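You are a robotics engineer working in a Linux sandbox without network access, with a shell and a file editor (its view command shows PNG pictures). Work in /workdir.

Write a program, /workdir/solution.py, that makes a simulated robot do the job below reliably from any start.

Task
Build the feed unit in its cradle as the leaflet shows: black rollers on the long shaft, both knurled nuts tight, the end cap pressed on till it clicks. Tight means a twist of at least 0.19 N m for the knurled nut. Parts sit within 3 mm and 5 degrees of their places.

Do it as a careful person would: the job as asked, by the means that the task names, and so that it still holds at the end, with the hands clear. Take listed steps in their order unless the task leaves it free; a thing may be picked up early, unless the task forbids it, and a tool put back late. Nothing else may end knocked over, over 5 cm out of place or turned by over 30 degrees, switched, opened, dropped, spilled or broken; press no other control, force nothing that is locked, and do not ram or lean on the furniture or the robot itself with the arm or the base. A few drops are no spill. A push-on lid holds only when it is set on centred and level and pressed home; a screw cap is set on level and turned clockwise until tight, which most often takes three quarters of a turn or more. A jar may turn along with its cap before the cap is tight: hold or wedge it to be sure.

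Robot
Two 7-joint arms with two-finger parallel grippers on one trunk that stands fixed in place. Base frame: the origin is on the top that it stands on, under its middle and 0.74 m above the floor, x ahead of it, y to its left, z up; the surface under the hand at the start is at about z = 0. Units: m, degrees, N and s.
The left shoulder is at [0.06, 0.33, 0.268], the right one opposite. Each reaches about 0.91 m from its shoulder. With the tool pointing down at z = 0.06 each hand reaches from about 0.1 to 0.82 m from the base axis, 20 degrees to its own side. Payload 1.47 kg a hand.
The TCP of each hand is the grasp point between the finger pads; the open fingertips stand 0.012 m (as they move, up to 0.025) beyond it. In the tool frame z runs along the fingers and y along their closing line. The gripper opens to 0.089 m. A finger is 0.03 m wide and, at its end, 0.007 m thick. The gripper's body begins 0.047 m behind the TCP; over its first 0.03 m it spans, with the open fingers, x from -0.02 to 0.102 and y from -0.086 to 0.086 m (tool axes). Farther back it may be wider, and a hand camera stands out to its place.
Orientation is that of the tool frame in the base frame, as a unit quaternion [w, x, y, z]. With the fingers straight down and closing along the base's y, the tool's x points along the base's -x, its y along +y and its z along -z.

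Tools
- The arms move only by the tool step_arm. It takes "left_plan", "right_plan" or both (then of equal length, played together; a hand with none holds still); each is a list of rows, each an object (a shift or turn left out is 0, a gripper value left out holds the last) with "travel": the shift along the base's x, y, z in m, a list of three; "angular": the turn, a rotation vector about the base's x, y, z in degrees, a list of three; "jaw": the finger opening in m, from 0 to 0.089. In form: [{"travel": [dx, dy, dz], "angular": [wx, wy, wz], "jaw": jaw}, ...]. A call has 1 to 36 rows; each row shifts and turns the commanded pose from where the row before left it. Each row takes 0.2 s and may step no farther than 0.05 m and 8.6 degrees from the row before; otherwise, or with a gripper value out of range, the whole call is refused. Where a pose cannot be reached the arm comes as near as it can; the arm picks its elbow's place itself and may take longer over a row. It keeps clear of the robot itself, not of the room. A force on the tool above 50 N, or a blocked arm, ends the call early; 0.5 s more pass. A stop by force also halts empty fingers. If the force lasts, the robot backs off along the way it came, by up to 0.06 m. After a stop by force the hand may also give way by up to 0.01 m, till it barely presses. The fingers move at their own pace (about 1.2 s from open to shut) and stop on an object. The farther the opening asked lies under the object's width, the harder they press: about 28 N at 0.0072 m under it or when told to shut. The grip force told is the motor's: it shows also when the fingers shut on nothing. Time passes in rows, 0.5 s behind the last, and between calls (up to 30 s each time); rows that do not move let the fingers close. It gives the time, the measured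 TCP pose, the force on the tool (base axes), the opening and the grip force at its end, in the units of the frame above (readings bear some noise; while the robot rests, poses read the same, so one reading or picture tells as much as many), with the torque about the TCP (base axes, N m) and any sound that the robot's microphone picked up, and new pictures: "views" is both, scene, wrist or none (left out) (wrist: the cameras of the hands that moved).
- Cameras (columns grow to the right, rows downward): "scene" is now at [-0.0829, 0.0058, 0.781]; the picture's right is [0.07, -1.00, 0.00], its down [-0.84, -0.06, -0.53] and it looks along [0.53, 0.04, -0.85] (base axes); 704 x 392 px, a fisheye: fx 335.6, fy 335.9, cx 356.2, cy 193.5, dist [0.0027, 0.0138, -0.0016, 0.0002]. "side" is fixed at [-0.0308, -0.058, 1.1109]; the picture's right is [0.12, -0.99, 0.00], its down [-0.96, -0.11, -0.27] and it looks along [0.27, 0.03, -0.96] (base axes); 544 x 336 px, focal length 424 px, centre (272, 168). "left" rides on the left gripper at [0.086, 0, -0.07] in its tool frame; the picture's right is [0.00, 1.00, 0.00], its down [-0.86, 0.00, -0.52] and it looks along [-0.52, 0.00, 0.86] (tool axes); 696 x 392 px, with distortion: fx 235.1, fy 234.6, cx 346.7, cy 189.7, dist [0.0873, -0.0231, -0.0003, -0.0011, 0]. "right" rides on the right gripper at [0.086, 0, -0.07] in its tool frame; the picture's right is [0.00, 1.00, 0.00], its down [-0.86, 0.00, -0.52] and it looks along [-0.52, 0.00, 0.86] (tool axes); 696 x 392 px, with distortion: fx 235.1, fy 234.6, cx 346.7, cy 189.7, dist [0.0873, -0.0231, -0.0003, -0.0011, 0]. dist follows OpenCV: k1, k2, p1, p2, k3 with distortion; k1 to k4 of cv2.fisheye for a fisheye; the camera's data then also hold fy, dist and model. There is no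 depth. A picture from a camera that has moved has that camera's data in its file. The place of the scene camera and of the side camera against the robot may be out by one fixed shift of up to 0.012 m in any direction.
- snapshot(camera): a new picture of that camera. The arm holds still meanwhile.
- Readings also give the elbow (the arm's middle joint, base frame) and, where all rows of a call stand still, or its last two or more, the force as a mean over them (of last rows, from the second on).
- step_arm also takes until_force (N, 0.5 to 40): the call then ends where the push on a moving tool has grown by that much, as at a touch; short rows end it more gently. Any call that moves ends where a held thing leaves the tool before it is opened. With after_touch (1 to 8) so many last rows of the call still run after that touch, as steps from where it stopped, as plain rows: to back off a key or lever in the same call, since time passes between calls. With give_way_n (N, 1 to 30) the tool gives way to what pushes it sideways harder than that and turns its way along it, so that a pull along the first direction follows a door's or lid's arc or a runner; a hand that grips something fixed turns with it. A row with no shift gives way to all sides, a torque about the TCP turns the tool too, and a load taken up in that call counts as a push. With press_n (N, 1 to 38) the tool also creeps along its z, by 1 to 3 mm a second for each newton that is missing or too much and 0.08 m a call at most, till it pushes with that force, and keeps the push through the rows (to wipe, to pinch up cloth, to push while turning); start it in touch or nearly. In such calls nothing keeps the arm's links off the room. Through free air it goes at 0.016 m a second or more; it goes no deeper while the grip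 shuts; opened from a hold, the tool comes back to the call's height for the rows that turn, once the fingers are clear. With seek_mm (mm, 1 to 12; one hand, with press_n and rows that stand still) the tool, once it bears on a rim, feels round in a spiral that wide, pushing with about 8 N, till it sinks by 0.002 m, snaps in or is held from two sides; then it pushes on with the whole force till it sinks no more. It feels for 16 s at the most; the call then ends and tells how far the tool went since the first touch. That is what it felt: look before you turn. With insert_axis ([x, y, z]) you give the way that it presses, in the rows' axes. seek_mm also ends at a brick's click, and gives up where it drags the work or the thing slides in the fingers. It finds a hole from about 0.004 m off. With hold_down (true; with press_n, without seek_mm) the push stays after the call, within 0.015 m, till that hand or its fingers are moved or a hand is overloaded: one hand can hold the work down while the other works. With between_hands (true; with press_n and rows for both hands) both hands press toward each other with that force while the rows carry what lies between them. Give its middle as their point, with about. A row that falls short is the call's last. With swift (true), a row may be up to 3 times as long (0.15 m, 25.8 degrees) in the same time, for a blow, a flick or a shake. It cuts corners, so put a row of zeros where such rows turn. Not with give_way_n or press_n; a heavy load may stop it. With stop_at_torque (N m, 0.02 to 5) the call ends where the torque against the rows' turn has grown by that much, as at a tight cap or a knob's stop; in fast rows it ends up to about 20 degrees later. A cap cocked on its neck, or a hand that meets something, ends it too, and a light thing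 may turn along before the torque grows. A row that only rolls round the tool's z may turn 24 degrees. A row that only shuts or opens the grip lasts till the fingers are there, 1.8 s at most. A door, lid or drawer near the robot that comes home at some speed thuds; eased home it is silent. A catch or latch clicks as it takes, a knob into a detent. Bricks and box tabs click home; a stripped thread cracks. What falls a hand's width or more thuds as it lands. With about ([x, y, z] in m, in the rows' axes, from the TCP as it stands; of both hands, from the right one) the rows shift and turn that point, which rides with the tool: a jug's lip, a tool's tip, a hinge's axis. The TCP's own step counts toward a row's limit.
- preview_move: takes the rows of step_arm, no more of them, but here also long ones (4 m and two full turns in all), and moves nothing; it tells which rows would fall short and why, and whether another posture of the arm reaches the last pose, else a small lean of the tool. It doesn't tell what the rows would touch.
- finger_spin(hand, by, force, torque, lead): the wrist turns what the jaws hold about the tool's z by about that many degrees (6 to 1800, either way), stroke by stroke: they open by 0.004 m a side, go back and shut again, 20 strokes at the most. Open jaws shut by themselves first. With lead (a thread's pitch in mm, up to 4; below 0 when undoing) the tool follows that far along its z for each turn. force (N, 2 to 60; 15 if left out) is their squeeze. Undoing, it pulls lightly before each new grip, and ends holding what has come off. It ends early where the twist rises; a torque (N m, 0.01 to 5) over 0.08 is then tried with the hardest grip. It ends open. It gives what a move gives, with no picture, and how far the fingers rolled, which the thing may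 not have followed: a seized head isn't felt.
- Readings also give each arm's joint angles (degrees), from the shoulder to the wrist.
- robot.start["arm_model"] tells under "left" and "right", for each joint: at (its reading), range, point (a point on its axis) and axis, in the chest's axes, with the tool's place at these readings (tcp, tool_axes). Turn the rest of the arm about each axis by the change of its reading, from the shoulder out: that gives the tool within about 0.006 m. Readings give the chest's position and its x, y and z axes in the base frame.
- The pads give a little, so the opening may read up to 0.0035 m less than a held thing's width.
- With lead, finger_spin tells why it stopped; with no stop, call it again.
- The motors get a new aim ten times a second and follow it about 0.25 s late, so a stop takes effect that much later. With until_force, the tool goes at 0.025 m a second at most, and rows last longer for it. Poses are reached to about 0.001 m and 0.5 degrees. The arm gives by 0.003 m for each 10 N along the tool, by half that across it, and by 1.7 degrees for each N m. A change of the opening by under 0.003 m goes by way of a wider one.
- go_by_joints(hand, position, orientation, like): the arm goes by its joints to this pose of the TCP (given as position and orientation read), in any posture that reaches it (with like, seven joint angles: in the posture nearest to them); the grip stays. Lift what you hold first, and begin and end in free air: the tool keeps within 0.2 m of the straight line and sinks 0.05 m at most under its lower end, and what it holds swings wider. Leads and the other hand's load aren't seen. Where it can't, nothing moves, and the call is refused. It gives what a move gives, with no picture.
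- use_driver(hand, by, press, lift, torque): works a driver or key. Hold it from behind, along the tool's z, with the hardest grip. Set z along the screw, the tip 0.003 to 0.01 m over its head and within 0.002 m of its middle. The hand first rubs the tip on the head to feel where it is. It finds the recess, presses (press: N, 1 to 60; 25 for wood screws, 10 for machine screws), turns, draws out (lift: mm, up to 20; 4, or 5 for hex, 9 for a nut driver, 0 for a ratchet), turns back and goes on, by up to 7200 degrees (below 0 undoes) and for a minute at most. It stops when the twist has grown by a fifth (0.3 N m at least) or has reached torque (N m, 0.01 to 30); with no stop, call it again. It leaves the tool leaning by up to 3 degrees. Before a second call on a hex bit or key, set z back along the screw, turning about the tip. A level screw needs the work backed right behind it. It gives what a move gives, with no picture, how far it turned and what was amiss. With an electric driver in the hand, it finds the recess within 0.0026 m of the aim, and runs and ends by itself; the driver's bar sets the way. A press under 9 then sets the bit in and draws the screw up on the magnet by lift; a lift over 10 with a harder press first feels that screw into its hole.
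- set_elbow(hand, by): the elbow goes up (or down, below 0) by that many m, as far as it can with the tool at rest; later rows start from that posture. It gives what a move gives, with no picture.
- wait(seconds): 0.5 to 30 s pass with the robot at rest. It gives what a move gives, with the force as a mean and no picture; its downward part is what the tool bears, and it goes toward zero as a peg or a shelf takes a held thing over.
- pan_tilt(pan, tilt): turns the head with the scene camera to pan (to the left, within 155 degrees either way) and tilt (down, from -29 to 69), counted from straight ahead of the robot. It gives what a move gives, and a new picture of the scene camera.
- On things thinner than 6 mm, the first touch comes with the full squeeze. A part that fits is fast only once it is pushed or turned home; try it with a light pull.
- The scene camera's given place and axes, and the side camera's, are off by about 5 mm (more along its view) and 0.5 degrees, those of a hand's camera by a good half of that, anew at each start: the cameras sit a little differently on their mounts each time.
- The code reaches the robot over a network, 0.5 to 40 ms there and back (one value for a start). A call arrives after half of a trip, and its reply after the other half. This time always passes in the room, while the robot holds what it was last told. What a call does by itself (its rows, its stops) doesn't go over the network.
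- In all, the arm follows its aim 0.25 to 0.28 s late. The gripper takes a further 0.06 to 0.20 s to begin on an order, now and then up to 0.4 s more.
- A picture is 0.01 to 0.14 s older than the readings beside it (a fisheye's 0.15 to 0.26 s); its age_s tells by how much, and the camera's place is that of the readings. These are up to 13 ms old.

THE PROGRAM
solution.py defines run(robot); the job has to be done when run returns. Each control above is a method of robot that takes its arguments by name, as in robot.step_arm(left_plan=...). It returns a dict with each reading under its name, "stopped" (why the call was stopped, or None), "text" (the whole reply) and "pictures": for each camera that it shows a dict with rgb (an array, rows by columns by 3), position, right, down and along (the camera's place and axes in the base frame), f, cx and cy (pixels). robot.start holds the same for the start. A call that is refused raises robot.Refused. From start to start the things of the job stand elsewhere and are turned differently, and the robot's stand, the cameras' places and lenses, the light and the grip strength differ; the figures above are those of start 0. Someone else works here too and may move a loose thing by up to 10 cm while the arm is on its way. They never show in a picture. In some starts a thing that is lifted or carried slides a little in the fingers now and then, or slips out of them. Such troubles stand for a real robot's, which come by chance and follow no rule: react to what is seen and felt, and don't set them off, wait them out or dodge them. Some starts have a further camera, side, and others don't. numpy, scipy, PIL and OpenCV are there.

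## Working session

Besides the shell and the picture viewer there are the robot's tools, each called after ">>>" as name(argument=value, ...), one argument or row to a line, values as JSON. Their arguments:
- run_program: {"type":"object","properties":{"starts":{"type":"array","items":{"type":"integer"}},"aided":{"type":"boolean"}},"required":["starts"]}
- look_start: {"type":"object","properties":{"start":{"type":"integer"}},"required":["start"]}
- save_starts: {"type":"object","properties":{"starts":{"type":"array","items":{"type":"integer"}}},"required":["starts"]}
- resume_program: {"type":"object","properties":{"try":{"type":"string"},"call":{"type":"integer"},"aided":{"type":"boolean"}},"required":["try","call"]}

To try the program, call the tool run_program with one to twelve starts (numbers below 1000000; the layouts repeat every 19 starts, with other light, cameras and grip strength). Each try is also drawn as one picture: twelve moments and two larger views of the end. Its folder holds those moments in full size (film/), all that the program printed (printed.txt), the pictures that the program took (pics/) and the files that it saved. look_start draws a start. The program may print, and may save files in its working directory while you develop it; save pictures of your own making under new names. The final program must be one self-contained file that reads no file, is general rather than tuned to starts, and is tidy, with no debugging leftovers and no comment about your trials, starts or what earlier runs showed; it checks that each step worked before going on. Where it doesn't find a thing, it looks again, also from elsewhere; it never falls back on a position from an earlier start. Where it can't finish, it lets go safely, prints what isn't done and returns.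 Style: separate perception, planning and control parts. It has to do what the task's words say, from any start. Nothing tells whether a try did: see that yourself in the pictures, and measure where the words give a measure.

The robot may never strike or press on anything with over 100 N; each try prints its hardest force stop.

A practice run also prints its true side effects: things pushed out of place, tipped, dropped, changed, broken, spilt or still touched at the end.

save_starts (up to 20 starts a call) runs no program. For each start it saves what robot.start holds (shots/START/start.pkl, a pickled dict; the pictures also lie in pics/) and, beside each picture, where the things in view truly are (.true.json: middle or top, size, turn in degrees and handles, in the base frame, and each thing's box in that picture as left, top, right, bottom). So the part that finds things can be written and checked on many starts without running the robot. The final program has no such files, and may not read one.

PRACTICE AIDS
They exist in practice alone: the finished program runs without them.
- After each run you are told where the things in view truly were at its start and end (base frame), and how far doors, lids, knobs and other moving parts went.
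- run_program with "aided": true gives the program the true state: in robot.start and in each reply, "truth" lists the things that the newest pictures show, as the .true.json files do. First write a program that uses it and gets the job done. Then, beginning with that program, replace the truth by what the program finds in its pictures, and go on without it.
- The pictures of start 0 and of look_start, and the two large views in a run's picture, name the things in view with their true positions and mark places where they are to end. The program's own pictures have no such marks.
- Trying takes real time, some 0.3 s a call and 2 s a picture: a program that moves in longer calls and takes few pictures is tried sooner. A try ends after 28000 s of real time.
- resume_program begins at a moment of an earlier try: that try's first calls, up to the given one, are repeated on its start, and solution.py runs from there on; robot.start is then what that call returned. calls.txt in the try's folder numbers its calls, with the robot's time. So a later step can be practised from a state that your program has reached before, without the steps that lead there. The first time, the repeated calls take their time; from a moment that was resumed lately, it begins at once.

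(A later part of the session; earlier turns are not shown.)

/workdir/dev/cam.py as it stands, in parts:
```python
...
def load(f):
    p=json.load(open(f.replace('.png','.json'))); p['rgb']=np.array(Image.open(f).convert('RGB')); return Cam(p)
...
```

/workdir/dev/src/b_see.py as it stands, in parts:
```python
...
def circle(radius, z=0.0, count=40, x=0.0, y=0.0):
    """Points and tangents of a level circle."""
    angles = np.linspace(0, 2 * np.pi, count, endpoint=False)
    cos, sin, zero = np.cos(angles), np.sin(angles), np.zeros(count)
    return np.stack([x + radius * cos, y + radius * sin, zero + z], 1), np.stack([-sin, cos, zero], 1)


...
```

```bash
cd /workdir; cat dev/src/b_see.py
```

```text
# ======================================================================================================================
# Perception
# ======================================================================================================================

class Thing:
    """A part and its pose: the middle of its underside and its axes."""

    def __init__(self, kind, place, axes=np.eye(3), score=0.0):
        self.kind, self.place, self.axes, self.score = kind, np.array(place, float), axes, score

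    @property
    def yaw(self):
        return heading(self.axes[:, 0])

    def point(self, along=0.0, across=0.0, up=0.0):
        return self.place + self.axes @ [along, across, up]

    def moved(self, dx=0.0, dy=0.0, dyaw=0.0):
        return Thing(self.kind, self.place + [dx, dy, 0], turn_z(dyaw) @ self.axes if dyaw else self.axes, self.score)


class View:
    """A hand camera's picture. mount corrects the camera's stated pose: a shift and a turn in its own axes."""

    def __init__(self, picture, mount=np.zeros(6)):
        self.rgb = picture["rgb"].astype(np.float32)
        u, _, vt = np.linalg.svd(np.array([picture["right"], picture["down"], picture["along"]], float).T)
        self.stated = np.array(picture["position"], float), u @ vt
        self.focal = np.array([picture["f"], picture.get("fy", picture["f"])])
        self.centre = np.array([picture["cx"], picture["cy"]])
        self.distortion = np.array(picture.get("dist", np.zeros(5)), float)
        self.eye = self.axes = None
        self.remount(mount)

    def remount(self, mount):
        eye, axes = self.stated
        self.eye, self.axes = eye + axes @ mount[:3], axes @ Rotation.from_rotvec(mount[3:]).as_matrix()

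    def project(self, points):
        local = (np.asarray(points) - self.eye) @ self.axes
        depth = np.maximum(local[..., 2], 1e-3)
        x, y = local[..., 0] / depth, local[..., 1] / depth
        k1, k2, p1, p2, k3 = self.distortion
        r2 = np.minimum(x * x + y * y, 3.0)
        gain = 1 + r2 * (k1 + r2 * (k2 + r2 * k3))
        bent = np.stack([x * gain + 2 * p1 * x * y + p2 * (r2 + 2 * x * x),
                         y * gain + 2 * p2 * x * y + p1 * (r2 + 2 * y * y)], -1)
        return bent * self.focal + self.centre

    def shows(self, points, past_fingers=True):
        """Which points lie in the picture and, if asked, clear of the open fingers."""
        pixels = self.project(points)
        inside = np.all((pixels > 3) & (pixels < np.array(self.rgb.shape[1::-1]) - 4), axis=-1)
        x, y = np.moveaxis((pixels - self.centre) / self.focal, -1, 0)
        fingers = (y > 0.12) & (abs(x) > 0.34) & (abs(x) < 0.50 + 0.9 * y) | (y > 0.75)
        return inside & ~fingers if past_fingers else inside

    def overlooks(self, points):
        """Which points show steeply enough from above to be judged."""
        rays = np.asarray(points) - self.eye
        return self.shows(points) & (np.linalg.norm(rays[..., :2], axis=-1) < -1.3 * rays[..., 2])

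    def sample(self, pixels):
        grid = pixels.reshape(-1, pixels.shape[-2], 2).astype(np.float32)
        values = cv2.remap(self.rgb, grid, None, cv2.INTER_CUBIC, borderMode=cv2.BORDER_REPLICATE)
        return values.reshape(pixels.shape[:-1] + (3,))

    def colours(self, points):
        return self.sample(self.project(points))

    def normals(self, points, tangents):
        along = unit(self.project(points + 1e-4 * tangents) - self.project(points))
        return np.stack([along[..., 1], -along[..., 0]], -1)

    def nearest_edges(self, points, tangents, reach):
        """For each outline point, the strongest edge within reach pixels across it: pixel, normal and strength."""
        pixels, normals = self.project(points), self.normals(points, tangents)
        offsets = np.arange(-reach - 1.0, reach + 1.01, 0.25)
        profile = self.sample(pixels[:, None] + offsets[:, None] * normals[:, None])
        step = np.linalg.norm(profile[:, 6:] - profile[:, :-6], axis=-1)
        before, here, after, offsets = step[:, :-2], step[:, 1:-1], step[:, 2:], offsets[4:-4]
        peaks = here * ((here >= before) & (here > after))
        best = np.arange(len(points)), np.argmax(peaks * np.exp(-0.5 * (offsets / reach) ** 2), axis=1)
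        bend = np.maximum(2 * here[best] - before[best] - after[best], 1e-6)
        found = offsets[best[1]] + np.clip(0.125 * (after[best] - before[best]) / bend, -0.125, 0.125)
        return pixels + found[:, None] * normals, normals, peaks[best]

    def edge_support(self, points, tangents):
        """From 0 to 1 for each outline point: how clearly an edge runs through it in the outline's direction."""
        pixels, normals = self.project(points), self.normals(points, tangents)
        along = normals[..., ::-1] * [1, -1]
        across_step, along_step = (np.linalg.norm(self.sample(pixels + d) - self.sample(pixels - d), axis=-1)
                                   for d in (normals, along))
        return np.maximum(across_step - along_step, 0) / (across_step + 12)


def circle(radius, z=0.0, count=40, x=0.0, y=0.0):
    """Points and tangents of a level circle."""
    angles = np.linspace(0, 2 * np.pi, count, endpoint=False)
    cos, sin, zero = np.cos(angles), np.sin(angles), np.zeros(count)
    return np.stack([x + radius * cos, y + radius * sin, zero + z], 1), np.stack([-sin, cos, zero], 1)


def line(start, end, spacing):
    """Points and tangents of a straight edge."""
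    start, end = np.array(start, float), np.array(end, float)
    count = max(1, int(np.linalg.norm(end - start) / spacing))
    return start + np.outer((np.arange(count) + 0.5) / count, end - start), np.tile(unit(end - start), (count, 1))


def joined(pieces):
    return tuple(np.concatenate(column) for column in zip(*pieces))


def flanks(radius, low, high, eye, spacing, x=0.0):
    """The two side edges of an upright cylinder as seen from eye."""
    side = radius * unit(np.array([-eye[1], eye[0] - x, 0.0]))
    return [line(sign * side + [x, 0, low], sign * side + [x, 0, high], spacing) for sign in (1, -1)]


def round_outline(kind, eye):
    """The edges of a turned part that show from eye, in the part's own frame."""
    chamfer = 0.2 * MM
    from_above = eye[2] > kind.height / 2
    face_radius, face_z = (kind.steps[-1, 0], kind.height - chamfer) if from_above else (kind.steps[0, 0], chamfer)
    face = [circle(face_radius - chamfer, face_z)] + ([circle(kind.bore, face_z, 24)] if kind.bore else [])
    sides = []
    for radius, low, high in kind.steps:
        sides += flanks(radius, low, high, eye, 2 * MM)
        sides.append(circle(radius - chamfer, low + chamfer if from_above else high - chamfer, 32))
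    points, tangents = joined(sides)
    heights = np.concatenate([np.linspace(low, high, 8) for _, low, high in kind.steps])
    rays = points - eye
    crossing = eye[:2] + rays[:, None, :2] * ((heights - eye[2]) / rays[:, 2:])[..., None]
    on_silhouette = np.all(np.linalg.norm(crossing, axis=-1) > np.repeat(kind.steps[:, 0], 8) - 0.7 * MM, axis=1)
    return joined(face + [(points[on_silhouette], tangents[on_silhouette])])


def slab_outline(kind, eye):
    """The edges of a flat part that show from eye, in the part's own frame."""
    corners = np.array([[1, 1, 0], [-1, 1, 0], [-1, -1, 0], [1, -1, 0]]) * [kind.length / 2, kind.width / 2, 0]
    pieces = [circle(radius, kind.height, 24, x, y) for x, y, radius in kind.holes]
    for start, end in zip(corners, np.roll(corners, -1, axis=0)):
        pieces.append(line(start + kind.height * UP, end + kind.height * UP, 4 * MM))
        middle = (start + end) / 2
        if (eye - middle) @ unit(middle) > 0.3 * eye[2]:
            pieces.append(line(start, end, 8 * MM))
    return joined(pieces)


def outline(thing, view):
    """A thing's visible edges in its own frame."""
    eye = (view.eye - thing.place) @ thing.axes
    return (round_outline if isinstance(thing.kind, Round) else slab_outline)(thing.kind, eye)


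def in_base(thing, edges):
    return thing.place + edges[0] @ thing.axes.T, edges[1] @ thing.axes.T


def match_edges(thing, view, reach, past_fingers=True):
    """Pairs a thing's outline with edges in the picture. Gives a function from a pose to the misfits in pixels."""
    edges = outline(thing, view)
    points, tangents = in_base(thing, edges)
    found, normals, strength = view.nearest_edges(points, tangents, reach)
    weights = strength / (strength + 20) * view.shows(points, past_fingers)
    return lambda posed: weights * np.sum((view.project(in_base(posed, edges)[0]) - found) * normals, axis=1)


def robust_step(misfit, values, tolerance):
    """One linearised step towards the values with the least misfit, giving little weight to outliers."""
    errors = misfit(values)
    slopes = np.stack([(misfit(values + nudge) - errors) / 0.02 for nudge in 0.02 * np.eye(len(values))], 1)
    step = np.zeros(len(values))
    for scale in tolerance * np.array([8, 4, 2, 1, 1, 1]):
        weighted = slopes.T / (1 + ((errors + slopes @ step) / scale) ** 2)
        step = -np.linalg.solve(weighted @ slopes + 0.01 * np.eye(len(values)), weighted @ errors)
    return values + step


def fit_pose(views, pose_of, freedoms, reaches=(3, 2, 1.5), past_fingers=True):
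    """Adjusts the values that pose_of turns into a Thing (in mm or degrees) until its outline lies on edges."""
    values = np.zeros(freedoms)
    for reach in reaches:
        misfits = [match_edges(pose_of(values), view, reach, past_fingers) for view in views]
        values = robust_step(lambda v: np.concatenate([misfit(pose_of(v)) for misfit in misfits]), values, 0.15 * reach)
    thing = pose_of(values)
    thing.score = np.mean([agreement(thing, view, past_fingers) for view in views])
    return thing


def agreement(thing, view, past_fingers=True):
    """From 0 to 1: how much of a thing's outline the picture bears out."""
    points, tangents = in_base(thing, outline(thing, view))
    shown = view.shows(points, past_fingers)
    found, _, strength = view.nearest_edges(points, tangents, 1.5)
    close = np.exp(-0.5 * np.sum((found - view.project(points)) ** 2, axis=1)) * (strength > 0)
    return float(np.sum(close * view.edge_support(points, tangents) * shown) / max(shown.sum(), 0.7 * len(points)))


def fit_on_table(thing, views, reaches=(3, 2, 1.5)):
    """Refines where a thing stands, keeping its height."""
    if isinstance(thing.kind, Round):
        return fit_pose(views, lambda v: thing.moved(*v * MM), 2, reaches)
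    return fit_pose(views, lambda v: thing.moved(v[0] * MM, v[1] * MM, v[2]), 3, reaches)


class EdgeMap:
    """The edges that several views show on the level plane at height z, as seen from straight above.

    Each cell holds a complex number with the edge's strength and twice its direction, so that edges that truly lie on
    the plane add up over the views while all others wash out.
    """

    def __init__(self, views, z, cell, middle, half):
        counts = [cv2.getOptimalDFTSize(int(2 * h / cell)) for h in np.broadcast_to(half, 2)]
        ticks = [centre + cell * (np.arange(count) - count / 2) for centre, count in zip(middle, counts)]
        self.points, self.cell = np.stack(np.meshgrid(*ticks, z), -1)[:, :, 0].astype(np.float32), cell
        total, seen = 0, 0
        for view in views:
            rgb, valid = view.colours(self.points), view.overlooks(self.points)
            dx, dy = (cv2.Sobel(rgb, cv2.CV_32F, *order) / 4 for order in ((1, 0), (0, 1)))
            xx, yy, xy = (np.einsum("ijk,ijk->ij", a, b) for a, b in ((dx, dx), (dy, dy), (dx, dy)))
            total, seen = total + valid * (xx - yy + 2j * xy) / (xx + yy + 12 ** 2), seen + valid
        self.spectrum = np.fft.fft2(total / np.maximum(seen, 1))

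    def response(self, points, tangents):
        """For each cell, how well the edges round it follow this level outline."""
        stencil = np.zeros(self.spectrum.shape, complex)
        columns, rows = np.round(points[:, :2] / self.cell).astype(int).T
        np.add.at(stencil, (rows, columns), (tangents[:, 1] - 1j * tangents[:, 0]) ** 2 / len(points))
        return np.fft.ifft2(self.spectrum * np.conj(np.fft.fft2(stencil))).real

    @staticmethod
    def peaks(response, least, count):
        tops = np.argwhere((response == cv2.dilate(response, np.ones((11, 11)))) & (response > least))
        return sorted(map(tuple, tops), key=lambda cell: -response[cell])[:count]


def median_colour(view, thing, edges):
    return np.median(view.colours(in_base(thing, edges)[0]), axis=0) + 1


def colour_fits(thing, view):
    """Whether a thing's top has its kind's colour, judged against the bench round it where lightness matters."""
    kind = thing.kind
    bench = median_colour(view, thing, circle(kind.radius + 15 * MM))
    if isinstance(kind, Slab):
        face = median_colour(view, thing, circle(0.4 * kind.width, kind.height))
        greener = face[1] / face[0] - bench[1] / bench[0]
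        return face.mean() < 1.1 * bench.mean() and face[1] < 1.2 * face[0] if kind in (HOLDER, BLOCK) else greener > 0.1
    face = median_colour(view, thing, circle((kind.radius + kind.bore) / 2, kind.height))
    hollow = median_colour(view, thing, circle(kind.bore / 2.5, kind.height)).mean() < 0.8 * face.mean()
    light, green, blue = face.mean() / bench.mean(), face[1] / face[0], face[2] / face[0]
    grey = 0.83 < green < 1.15 and 0.72 < blue < 1.25
    return {BUSH: hollow and green - blue > 0.15,
            PULLEY: hollow and green - blue > 0.1,
            CAP: not hollow and green < 0.8 and green - blue < 0.15,
            SPACER: hollow and grey and light > 0.7,
            NUT: hollow and grey and light > 0.9,
            BLACK_ROLLER: hollow and grey and light < 1.1 and face.mean() < 175,
            WHITE_ROLLER: grey and (light > 1.3 or face.mean() > 175)}[kind]


def judged(thing, views):
    """Refines a candidate in the views that overlook it, and scores it by the better half of them."""
    views = [view for view in views if view.overlooks(thing.point(up=thing.kind.height))]
    fitting = [view for view in views if colour_fits(thing, view)]
    if not fitting:
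        return thing
    thing = fit_on_table(thing, fitting)
    scores = sorted([agreement(thing, view) for view in fitting] + [0] * len(views), reverse=True)
    thing.score = np.mean(scores[:len(views) // 2 + 1])
    return thing


def best_apart(things):
    """The things, best first, without those that overlap a better one."""
    kept = []
    for thing in sorted(things, key=lambda t: -t.score):
        if all(apart(thing.place, other.place) > 0.8 * min(thing.kind.radius + other.kind.radius, 0.05) for other in kept):
            kept.append(thing)
    return kept


def find_round_parts(views, middle, half, kinds=tuple(SMALL_PARTS)):
    """The small parts that stand upright on the bench within half of middle."""
    found = []
    for height in {kind.height for kind in kinds}:
        edges = EdgeMap(views, height - 0.3 * MM, 1.2 * MM, middle, half)
        for kind in (kind for kind in kinds if kind.height == height):
            rims = [circle(kind.radius, count=120)] + ([circle(kind.bore, count=80)] if kind.bore else [])
            found += [judged(Thing(kind, at_height(edges.points[cell], 0)), views)
                      for cell in edges.peaks(edges.response(*joined(rims)), 0.2, 16)]
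    return best_apart(thing for thing in found if thing.score > 0.36)


def find_slabs(views, kind, middle, half):
    """The flat parts of one kind that lie on the bench within half of middle."""
    edges = EdgeMap(views, kind.height, 2.5 * MM, middle, np.add(half, kind.radius))
    points, tangents = slab_outline(kind, UP)
    turns = [turn_z(yaw) for yaw in np.arange(0, 180, 2.5)]
    responses = np.array([edges.response(points @ turn.T, tangents @ turn.T) for turn in turns])
    best_turn = responses.argmax(axis=0)
    found = [judged(Thing(kind, at_height(edges.points[cell], 0), turns[best_turn[cell]]), views)
             for cell in edges.peaks(responses.max(axis=0), 0.25, 6)]
    return best_apart(thing for thing in found if thing.score > 0.36)


def upright_support(views, foot, radius, low, high):
    """From 0 to 1: how clearly the views show the sides of an upright rod between two heights."""
    supports = []
    for view in views:
        points, tangents = joined(flanks(radius, low, high, view.eye - foot, 2 * MM))
        if view.shows(foot + points).all():
            supports.append(view.edge_support(foot + points, tangents).mean())
    return np.mean(supports) if supports else 0.0


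def frame_or_plate(thing, views):
    """The lower frame and the top plate share their outline; one has posts where the other has holes."""
    views = [view for view in views if view.overlooks(thing.place)]
    posts = np.mean([upright_support(views, thing.point(along), 4 * MM, 88 * MM, top) for along, _, top in FRAME.posts])
    rims = in_base(thing, joined([circle(radius, PLATE.height, 24, along) for along, _, radius in PLATE.holes[2:]]))
    holes = np.mean(np.concatenate([view.edge_support(*rims)[view.shows(rims[0])] for view in views]))
    thing.dbg = round(float(posts), 2), round(float(holes), 2)
    thing.kind = FRAME if posts > holes - 0.25 else PLATE
    return thing


def find_leaflet(views, cradle):
    """The middle of the leaflet's lower edge: where the bench behind the cradle gives way to pale card."""
    def paleness(inside, outside):
        steps = [np.tanh((view.colours(inside) - view.colours(outside)).mean(-1) / 40) * view.shows(inside)
                 for view in views]
        return np.mean(steps, axis=(0, 2))

    axes = turn_z(wrap(cradle.yaw - 90, 180))
    ahead, left, _ = axes.T
    starts = cradle.place + np.outer(np.arange(0.10, 0.36, 2 * MM), ahead)
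    edge = starts[:, None] + np.outer(np.linspace(-0.15, 0.15, 40), left)
    start = starts[np.argmax(paleness(edge + 3 * MM * ahead, edge - 4 * MM * ahead))]
    middles = start + np.outer(np.arange(-0.2, 0.2, 2 * MM), left)
    slope = middles[:, None] + np.outer(np.linspace(0.005, 0.12, 30), UP + LEAFLET_LEAN * ahead)
    sides = sum(paleness(slope + way * (LEAFLET_WIDTH / 2 - 3 * MM), slope + way * (LEAFLET_WIDTH / 2 + 5 * MM))
                for way in (left, -left))
    return Thing(None, middles[np.argmax(sides)], axes)


def calibrate(sightings, things, mount):
    """Finds how a camera sits on its mount, and refines the things, from their outlines in that camera's views.

    Each sighting is (view, index into things, the thing's pose as it seems in that view). Gives (mount, things).
    """
    views = {view for view, _, _ in sightings}

    def apply(values):
        for view in views:
            view.remount(values[:6] * MM)
        return [thing.moved(dx * MM, dy * MM, dyaw * isinstance(thing.kind, Slab))
                for thing, (dx, dy, dyaw) in zip(things, values[6:].reshape(-1, 3))]

    def misfit(values):
        posed = apply(values)
        return np.concatenate([match(posed[index]) for match, (_, index, _) in zip(matches, sightings)]
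                              + [0.03 * values[:6]])

    solution = np.r_[mount / MM, np.zeros(3 * len(things))]
    for reach in (3, 2, 1.5, 1.5):
        matches = [match_edges(seeming, view, reach) for view, _, seeming in sightings]
        solution = robust_step(misfit, solution, 0.15 * reach)
        refined = apply(solution)
        sightings = [(view, index, refined[index]) for view, index, _ in sightings]
    return solution[:6] * MM, refined
```

```bash
cd /workdir; cat dev/t_survey.py; cat dev/base0.py; cat dev/data.py; cat solution.py
```

```text
from sol import *
from data import *
import time,sys
K={'flanged bush':BUSH,'spacer sleeve':SPACER,'rubber roller':BLACK_ROLLER,'nylon roller':WHITE_ROLLER,'knurled nut':NUT,'belt pulley':PULLEY,'end cap':CAP,'lower frame':FRAME,'top plate':PLATE}
for s in map(int,sys.argv[1:]):
    t0=time.time(); L=survey(s); V=[View(l[2]) for l in L]; out=''
    for vs in (V[:6],V[6:]):
        sg=[]
        for v in vs:
            if v.overlooks(cradle_xy(s)):
                f=find_slabs([v],CRADLE,cradle_xy(s),0.05)
                if f: sg.append((v,0,f[0]))
        m,(cr,)=calibrate(sg,[sg[0][2]],np.zeros(6))
        for v in vs: v.remount(m)
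        out+=f' n{len(sg)} {(cr.place-cradle_xy(s))[:2]*1000} {cr.yaw:.1f}'
    mid,half=cr.place,(0.33,0.42)
    R=find_round_parts(V,mid,half); t1=time.time()
    S=[frame_or_plate(t,V) for t in find_slabs(V,FRAME,mid,half)]; H=find_slabs(V,HOLDER,mid,half); B=find_slabs(V,BLOCK,mid,half); lf=find_leaflet(V,cr)
    print('==',s,out,'t',round(t1-t0),round(time.time()-t1),'leaf',(lf.place-cr.place)[:2]*100,[(t.kind.name[:3],round(float(t.score),2),t.dbg) for t in S],'H',*[np.r_[(t.place-cr.place)[:2]*100,t.score] for t in H],'B',*[np.r_[(t.place-cr.place)[:2]*100,t.score] for t in B])
    print('   ',' | '.join(k.name[:5]+' '+' '.join('%d'%(t.score*100) for t in R if t.kind is k)+('' if sum(t.kind is k for t in R)==n else ' !!') for k,n in SMALL_PARTS.items()),
       'miss',[(t['name'],t['centre']) for t in truth(s) if t['name'] in K and not any(r.kind is K[t['name']] and apart(r.place,t['centre'])<0.003 for r in R+S)],flush=True)
    pickle.dump([(t.kind.name if t.kind else None,t.place,t.axes,t.score) for t in R+S+H+B+[cr,lf]],open(f'world{s}.pkl','wb'))
import numpy as np, json, pickle
from scipy.spatial.transform import Rotation as Rot
DOWN=Rot.from_quat([0,1,0,0])
def ori(yaw=0,pitch=0):
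    return Rot.from_euler('z',yaw,degrees=True)*Rot.from_euler('y',-pitch,degrees=True)*DOWN
class Arm:
    def __init__(s,robot,h):
        s.r=robot; s.h=h; s.last=robot.start; s.sync()
    def sync(s):
        s.p=np.array(s.last[s.h+'_position']); q=s.last[s.h+'_orientation']; s.R=Rot.from_quat([*q[1:],q[0]])
    def move(s,p=None,R=None,jaw=None,step=0.04,hold=0,**kw):
        p=s.p if p is None else np.array(p,float); R=s.R if R is None else R
        d=p-s.p; w=(R*s.R.inv()).as_rotvec(degrees=True)
        n=int(max(1,np.ceil(np.linalg.norm(d)/step),np.ceil(np.linalg.norm(w)/8)))
        rows=[{'travel':(d/n).tolist(),'angular':(w/n).tolist()} for i in range(n)]+[{'travel':[0,0,0]} for i in range(hold)]
        if jaw is not None: rows[0]['jaw']=jaw
        for i in range(0,len(rows),36):
            s.last=s.r.step_arm(**{s.h+'_plan':rows[i:i+36]},**kw)
        s.p=p; s.R=R
        e=np.array(s.last[s.h+'_position'])-p
        print(s.h,'to',np.round(p,4),'err',np.round(e*1000,1),s.last['stopped'],s.last[s.h+'_joint angles'],s.last[s.h+'_wrist_force'],s.last[s.h+'_gripper_width'],s.last['clock'])
        if s.last['stopped']: s.sync()
        return s.last
import pickle,glob,json,numpy as np
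from PIL import Image
np.set_printoptions(precision=2,suppress=True,linewidth=170)
def survey(s): return pickle.load(open(glob.glob(f'/workdir/runs/00[789]_start{s+19}/log.pkl')[0],'rb'))[1:]
def log(n): return pickle.load(open(glob.glob(f'/workdir/runs/{n:03d}_start*/log.pkl')[0],'rb'))
def truth(s):
    th={}
    for f in glob.glob(f'/workdir/shots/{s}/pics/*.true.json'):
        for t in json.load(open(f))['things']: th[(t['name'],tuple(t['centre']))]=t
    return list(th.values())
def cradle_xy(s):
    t=[t for t in truth(s) if t['name']=='long drive shaft'][0]['centre']; return np.array([t[0]-0.07,t[1]-0.299,0])
import numpy as np, json, pickle
from scipy.spatial.transform import Rotation as Rot
DOWN=Rot.from_quat([0,1,0,0])
def ori(yaw=0,pitch=0):
    return Rot.from_euler('z',yaw,degrees=True)*Rot.from_euler('y',-pitch,degrees=True)*DOWN
class Arm:
    def __init__(s,robot,h):
        s.r=robot; s.h=h; s.last=robot.start; s.sync()
    def sync(s):
        s.p=np.array(s.last[s.h+'_position']); q=s.last[s.h+'_orientation']; s.R=Rot.from_quat([*q[1:],q[0]])
    def move(s,p=None,R=None,jaw=None,step=0.04,hold=0,**kw):
        p=s.p if p is None else np.array(p,float); R=s.R if R is None else R
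        d=p-s.p; w=(R*s.R.inv()).as_rotvec(degrees=True)
        n=int(max(1,np.ceil(np.linalg.norm(d)/step),np.ceil(np.linalg.norm(w)/8)))
        rows=[{'travel':(d/n).tolist(),'angular':(w/n).tolist()} for i in range(n)]+[{'travel':[0,0,0]} for i in range(hold)]
        if jaw is not None: rows[0]['jaw']=jaw
        for i in range(0,len(rows),36):
            s.last=s.r.step_arm(**{s.h+'_plan':rows[i:i+36]},**kw)
        s.p=p; s.R=R
        e=np.array(s.last[s.h+'_position'])-p
        if s.last["stopped"] or np.linalg.norm(e)>0.008: print(s.h,p,e,s.last["stopped"])
        if s.last['stopped']: s.sync()
        return s.last
def run(robot):
    L=Arm(robot,'left'); R=Arm(robot,'right'); log=[]
    def snap(tag,cam):
        w=robot.wait(seconds=0.5)
        r=robot.snapshot(camera=cam); log.append((tag,{k:v for k,v in w.items() if k not in('text','truth')},r['pictures'][cam]))
    t=[t for t in robot.start['truth'] if t['name']=='long drive shaft'][0]['centre']
    cx,cy=t[0]-0.07,t[1]-0.299
    L.move([*L.p[:2],0.35]); R.move([*R.p[:2],0.35])
    L.move([0.40,0.25,0.35],ori(90)); L.move([0.15,0.66,0.35],ori(180))
    R.move([0.40,-0.5,0.35],ori(90)) if R.last['right_joint angles'][6]>0 else R.move([0.40,-0.4,0.35],ori(-90))
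    R.move(R=ori(180))
    R.move([0.10,-0.68,0.35],ori(150))
    r=robot.pan_tilt(pan=float(np.degrees(np.arctan2(cy,0.6))),tilt=62); snap('scene','scene')
    R.move([0.36,-0.55,0.33],ori(90))
    for x,y,yaw in ((0.45,cy-0.3,90),(0.3,cy-0.3,90),(0.3,cy-0.2,180),(0.25,cy-0.05 if cy>-0.1 else -0.15,270),(0.45,cy-0.1,270),(cx,cy,180)):
        R.move([x,y,0.25],ori(yaw)); snap('s','right')
    R.move([0.38,-0.5,0.35],ori(150)); R.move([0.10,-0.68,0.35],ori(150))
    L.move([0.40,0.35,0.33],ori(270))
    for x,y,yaw in ((0.45,cy+0.3,270),(0.3,cy+0.3,270),(0.3,cy+0.2,180),(0.25,cy+0.05,90),(0.45,cy+0.1,90)):
        L.move([x,y,0.25],ori(yaw)); snap('s','left')
    pickle.dump(log,open('log.pkl','wb'))
```

View /workdir/start0/pics/000_scene.png

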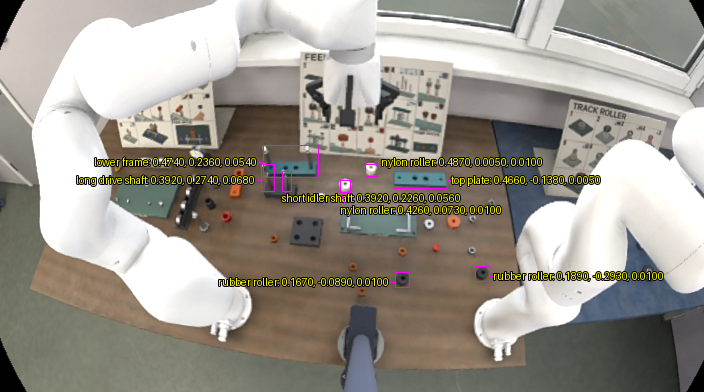

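View /workdir/start0/pics/000_side.png

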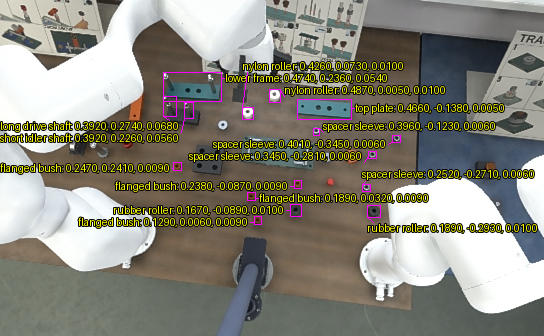

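```bash
cd /workdir; cat > dev/plotw.py <<'E'
import pickle,numpy as np,cv2
ims=[]
for s in range(19):
    W=pickle.load(open(f'/workdir/dev/world{s}.pkl','rb'))
    im=np.full((330,520,3),255,np.uint8); k=400
    P=lambda p:(int(220-p[1]*k),int(310-p[0]*k))
    for sh in ((0.06,0.33),(0.06,-0.33)):
        cv2.circle(im,P(sh),int(.06*k),(0,0,0),1);cv2.circle(im,P(sh),int(.225*k),(200,200,200),1);cv2.circle(im,P(sh),int(.69*k),(200,200,200),1)
    cv2.circle(im,P((0,0)),int(.04*k),(0,0,0),1)
    C={'flanged bush':(0,140,220),'spacer sleeve':(150,150,150),'black roller':(0,0,0),'white roller':(255,200,200),'knurled nut':(255,0,0),'belt pulley':(0,200,200),'end cap':(0,0,255)}
    S={'lower frame':(.15,.044,(0,150,0)),'top plate':(.15,.044,(150,150,0)),'cradle':(.2,.076,(0,255,0)),'shaft holder':(.088,.036,(0,0,0)),'bush block':(.076,.076,(80,80,80)),None:(.01,.43,(200,0,200))}
    for n,p,a,sc in W:
        if n in C: cv2.circle(im,P(p),5,C[n],-1)
        else:
            l,w,c=S[n]; pts=[P(p+a@[x*l/2,y*w/2,0]) for x,y in((1,1),(-1,1),(-1,-1),(1,-1))]; cv2.polylines(im,[np.array(pts)],True,c,2)
    cv2.putText(im,str(s),(5,20),0,0.7,(0,0,0),2); cv2.rectangle(im,(0,0),(519,329),(0,0,0)); ims.append(im)
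ims.append(ims[0]*0+255)
cv2.imwrite('/workdir/pics/worlds.png',np.vstack([np.hstack(ims[i*4:i*4+4]) for i in range(5)]))
E
python3 dev/plotw.py; python3 -c "
import pickle
s=pickle.load(open('shots/0/start.pkl','rb'))
print(s['arm_model'])"
```

```text
{'left': {'at': [32.49, -9.04, 7.52, 111.57, 1.21, 77.39, -140.35], 'range': [[-175.0, 175.0], [-116.0, 118.0], [-175.0, 175.0], [-3.0, 181.0], [-175.0, 175.0], [-95.0, 178.0], [-175.0, 175.0]], 'point': [[0.06, 0.33, 0.0], [0.06, 0.33, 0.0], [0.0212, 0.3547, 0.2894], [0.0608, 0.3213, 0.2976], [0.3302, 0.096, 0.2985], [0.3302, 0.096, 0.2985], [0.3887, 0.0475, 0.2015]], 'axis': [[0.0, 0.0, -1.0], [0.5371, 0.8435, 0.0], [0.1326, -0.0844, -0.9876], [0.6415, 0.7669, 0.0206], [-0.7514, 0.6227, 0.2182], [0.6381, 0.77, -0.0001], [0.0, 0.0001, 1.0]], 'slides': [False, False, False, False, False, False, False], 'tcp': [0.3887, 0.0475, 0.0517], 'tool_axes': [[-1.0, 0.0, 0.0], [0.0, 1.0, -0.0001], [0.0, -0.0001, -1.0]]}, 'right': {'at': [-81.17, -15.91, 20.19, 123.99, 5.72, 71.09, 116.45], 'range': [[-175.0, 175.0], [-116.0, 118.0], [-175.0, 175.0], [-3.0, 181.0], [-175.0, 175.0], [-95.0, 178.0], [-175.0, 175.0]], 'point': [[0.06, -0.33, 0.0], [0.06, -0.33, 0.0], [0.0477, -0.2506, 0.2818], [0.0729, -0.2947, 0.2953], [0.2352, -0.6037, 0.2572], [0.2352, -0.6037, 0.2572], [0.269, -0.6717, 0.1601]], 'axis': [[0.0, 0.0, 1.0], [0.9881, 0.1536, 0.0], [-0.0421, 0.2708, 0.9617], [0.8764, 0.4722, -0.0946], [0.4213, -0.8469, -0.3244], [0.8953, 0.4454, -0.0003], [-0.0004, 0.0002, -1.0]], 'slides': [False, False, False, False, False, False, False], 'tcp': [0.269, -0.6717, 0.0103], 'tool_axes': [[-1.0, 0.0, 0.0004], [0.0, 1.0, 0.0002], [-0.0004, 0.0002, -1.0]]}}
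```

View /workdir/pics/worlds.png

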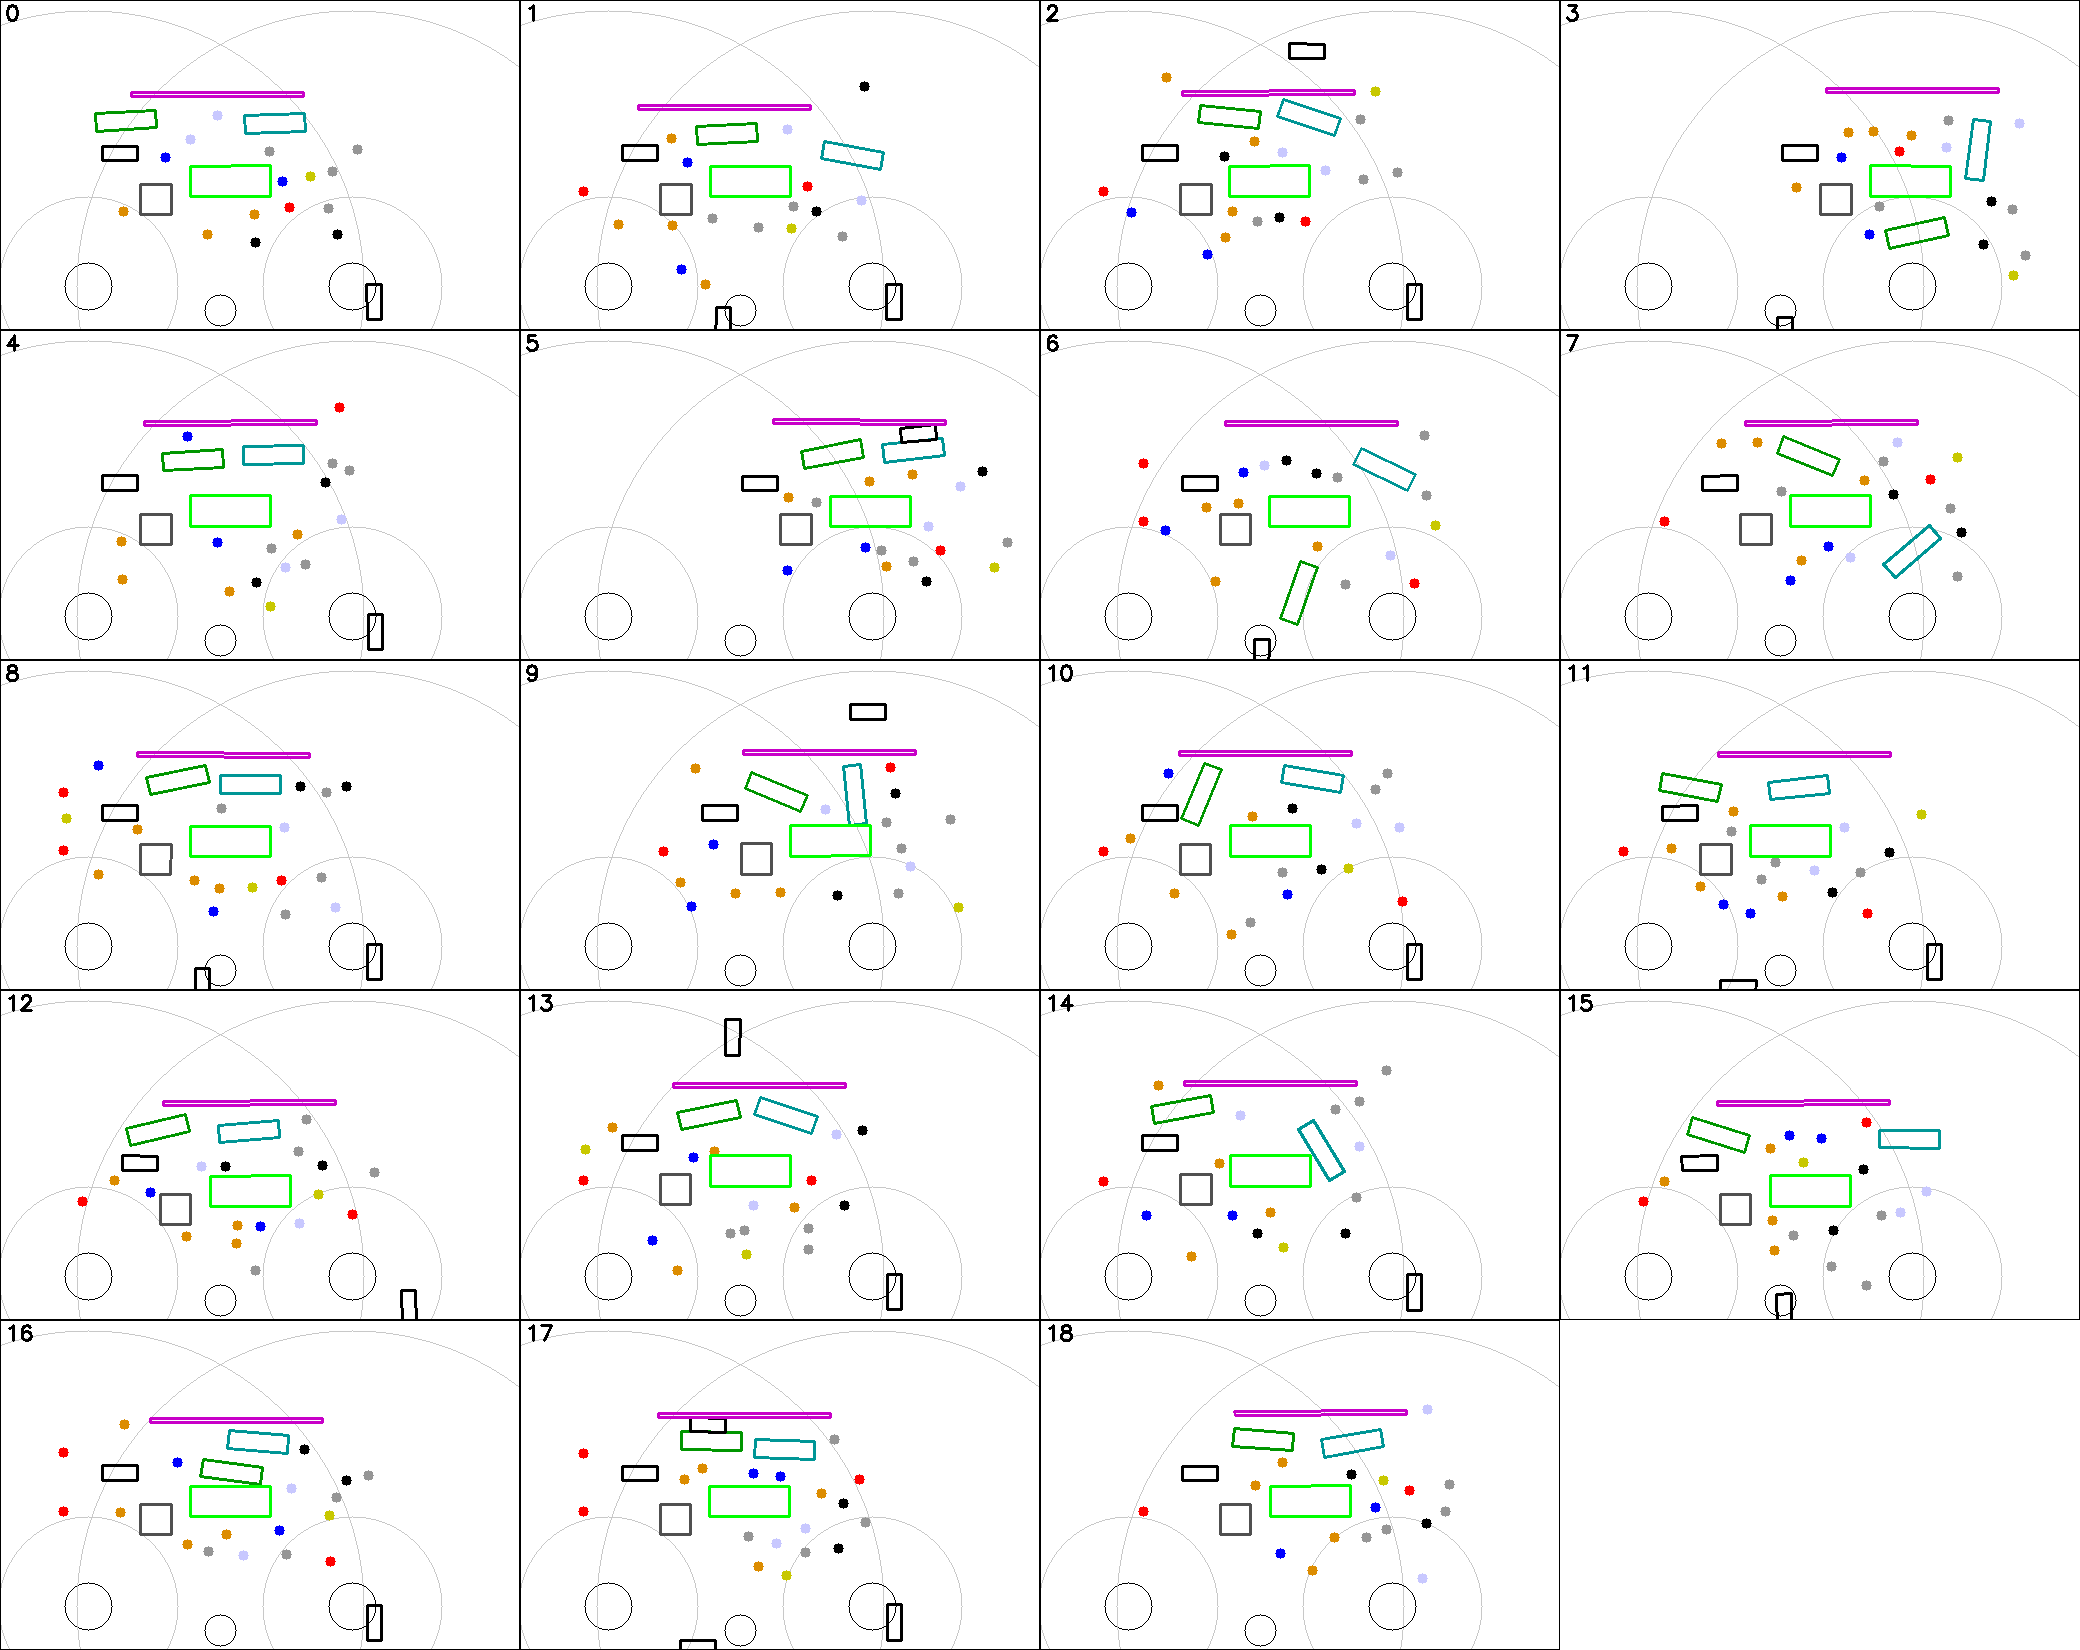

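```bash
cd /workdir; python3 -c "
import pickle
for i in range(19):
    s=pickle.load(open(f'shots/{i}/start.pkl','rb'))
    print(i,s['left_position'],s['left_joint angles'][6],s['right_position'],s['right_joint angles'][6],list(s['pictures']))
print([k for k in s])
"; ls runs; ls runs/004*/ runs/004*/pics | head -30; cat runs/004*/pics/$(ls runs/004*/pics | grep json | sed -n 8p); head -5 runs/004*/calls.txt | cut -c1-200; python3 -c "
import json;print(json.load(open('/workdir/shots/0/pics/000_side.true.json')))" | cut -c1-1200
```

```text
0 [0.3888, 0.0474, 0.3195] -140.4 [0.2688, -0.6717, 0.2781] 116.5 ['scene', 'right', 'left', 'side']
1 [0.4473, 0.1189, 0.2562] -151.1 [0.4229, -0.2709, 0.2836] -135.7 ['scene', 'right', 'left', 'side']
2 [0.4563, 0.0775, 0.2725] -147.5 [0.3842, -0.2582, 0.3096] -138.7 ['scene', 'right', 'left', 'side']
3 [0.4599, -0.0523, 0.2175] -134.2 [0.0681, -0.7304, 0.3131] 93.2 ['scene', 'right', 'left', 'side']
4 [0.3856, 0.0685, 0.3298] -141.0 [0.4146, -0.2998, 0.2874] -150.0 ['scene', 'right', 'left', 'side']
5 [0.4545, -0.0872, 0.2855] -130.3 [0.0683, -0.7303, 0.2672] 91.2 ['scene', 'right', 'left', 'side']
6 [0.4875, -0.0615, 0.2177] -135.7 [0.3554, -0.5284, 0.3477] 138.2 ['scene', 'right', 'left', 'side']
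7 [0.4611, 0.0408, 0.253] -143.7 [0.4067, -0.495, 0.2991] 141.9 ['scene', 'right', 'left', 'side']
8 [0.4752, 0.1326, 0.2378] -154.5 [0.4165, -0.2019, 0.2723] -138.4 ['scene', 'right', 'left', 'side']
9 [0.3867, -0.0615, 0.3338] -129.4 [0.3922, -0.4787, 0.3476] 142.3 ['scene', 'right', 'left', 'side']
10 [0.3898, 0.0375, 0.2832] -138.5 [0.3938, -0.243, 0.3358] -138.9 ['scene', 'right', 'left', 'side']
11 [0.5256, 0.096, 0.2799] -150.5 [0.4577, -0.3551, 0.2413] -153.5 ['scene', 'right', 'left', 'side']
12 [0.3741, 0.1157, 0.2977] -141.5 [0.4499, -0.2879, 0.2387] -145.0 ['scene', 'right', 'left', 'side']
13 [0.4297, 0.1722, 0.3067] -153.3 [0.4332, -0.1631, 0.2995] -140.5 ['scene', 'right', 'left', 'side']
14 [0.3835, 0.0796, 0.3094] -141.8 [0.4665, -0.33, 0.2565] -154.9 ['scene', 'right', 'left', 'side']
15 [0.3746, 0.1143, 0.3144] -141.3 [0.4238, -0.186, 0.3011] -146.1 ['scene', 'right', 'left', 'side']
16 [0.3889, 0.0459, 0.3312] -140.2 [0.3746, -0.325, 0.3063] -148.4 ['scene', 'right', 'left', 'side']
17 [0.4309, 0.1689, 0.2644] -153.3 [0.4283, -0.281, 0.2491] -146.6 ['scene', 'right', 'left', 'side']
18 [0.3856, -0.0682, 0.3461] -129.0 [0.4378, -0.498, 0.2705] 145.8 ['scene', 'right', 'left', 'side']
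['stopped', 'text', 'clock', 'left_position', 'left_orientation', 'left_wrist_force', 'left_moment', 'left_gripper_width', 'left_gripper_force', 'left_joint angles', 'left_elbow', 'right_position', 'right_orientation', 'right_wrist_force', 'right_moment', 'right_gripper_width', 'right_gripper_force', 'right_joint angles', 'right_elbow', 'chest position', 'chest axes', 'head pan, tilt', 'pictures', 'arm_model']
002_start0
003_start0
004_start0
005_start0
006_start0
007_start21
007_start22
008_start19
008_start20
008_start23
008_start24
008_start25
008_start26
008_start27
008_start28
008_start29
009_start30
009_start31
009_start32
009_start33
009_start34
009_start35
009_start36
009_start37
runs/004_start0/:
calls.txt
film
film.png
log.pkl
pics
printed.txt
solution.py

runs/004_start0/pics:
000_left.json
000_left.png
000_right.json
000_right.png
000_scene.json
000_scene.png
000_side.json
000_side.png
006_right.json
006_right.png
010_right.json
010_right.png
012_left.json
012_left.png
016_right.json
016_right.png
019_right.json
019_right.png
023_right.json
023_right.png
{"position": [0.3598, -0.266, 0.2928], "right": [-1.0, 0.0007, -0.0004], "down": [-0.0004, -0.0021, 1.0], "along": [0.0007, 1.0, 0.0021], "f": 235.1, "cx": 346.7, "cy": 189.7, "fy": 234.6, "dist": [0.0873, -0.0231, -0.0003, -0.0011, 0], "model": "radial", "age_s": 0.036}1 2.9 s step_arm
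2 5.2 s step_arm
3 6.4 s step_arm
4 7.4 s wait
5 7.4 s snapshot
{'time_s': 0.0, 'things': [{'name': 'lower frame', 'centre': [0.474, 0.236, 0.054], 'size': [0.15, 0.044, 0.108], 'yaw': -87.0, 'tilt': 0, 'foot_top_z': [0.0, 0.108], 'box': [163, 72, 221, 101]}, {'name': 'top plate', 'centre': [0.466, -0.138, 0.005], 'size': [0.15, 0.044, 0.01], 'yaw': -88.0, 'tilt': 0, 'foot_top_z': [0.0, 0.01], 'box': [297, 99, 351, 119]}, {'name': 'flanged bush', 'centre': [0.247, 0.241, 0.009], 'size': [0.02, 0.02, 0.018], 'yaw': 103.0, 'tilt': 0, 'foot_top_z': [0.0, 0.018], 'box': [173, 162, 181, 170]}, {'name': 'flanged bush', 'centre': [0.129, 0.006, 0.009], 'size': [0.02, 0.02, 0.018], 'yaw': -19.0, 'tilt': 0, 'foot_top_z': [0.0, 0.018], 'box': [254, 216, 261, 224]}, {'name': 'flanged bush', 'centre': [0.189, 0.032, 0.009], 'size': [0.02, 0.02, 0.018], 'yaw': 157.0, 'tilt': 0, 'foot_top_z': [0.0, 0.018], 'box': [247, 192, 255, 200]}, {'name': 'flanged bush', 'centre': [0.238, -0.087, 0.009], 'size': [0.02, 0.02, 0.018], 'yaw': 41.0, 'tilt': 0, 'foot_top_z': [0.0, 0.018], 'box': [294, 180, 301, 188]}, {'name': 'long drive shaft', 'centre': [0.392, 0.274, 0.068], 'size': [0.01, 0.01, 0.126], 'yaw': -90.0, 'tilt': 0, 'foot_top_z': [0.005, 0.132], 'box': [163,
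```

```bash
cd /workdir; cat dev/mont.py; ls runs/004_start0/pics/*.png | xargs -n1 basename | tr '\n' ' '; python3 dev/mont.py pics/m.png 2 1 0 runs/004_start0/pics/006_right.png runs/004_start0/pics/010_right.png runs/004_start0/pics/016_right.png $(ls runs/004_start0/pics/*left.png | sed -n '3p;4p;$p')
```

```text
import sys
from PIL import Image
def mont(files,out,cols=2,scale=1,rot=False):
    ims=[Image.open(f).convert('RGB') for f in files]
    if rot: ims=[i.rotate(180) for i in ims]
    ims=[i.resize((int(i.width*scale),int(i.height*scale)),Image.LANCZOS) for i in ims]
    w=max(i.width for i in ims);h=max(i.height for i in ims)
    W=Image.new('RGB',(w*cols,h*((len(ims)+cols-1)//cols)))
    for k,i in enumerate(ims): W.paste(i,(k%cols*w,k//cols*h))
    W.save(out)
if __name__=='__main__':
    mont(sys.argv[5:],sys.argv[1],int(sys.argv[2]),float(sys.argv[3]),int(sys.argv[4]))
000_left.png 000_right.png 000_scene.png 000_side.png 006_right.png 010_right.png 012_left.png 016_right.png 019_right.png 023_right.png 028_right.png 037_left.png 043_left.png 048_right.png 062_left.png 068_left.png 073_right.png 086_left.png 092_left.png 097_right.png 111_left.png 116_left.png 121_right.png 134_left.png 140_left.png 144_right.png 157_left.png 163_left.png 167_right.png 
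```

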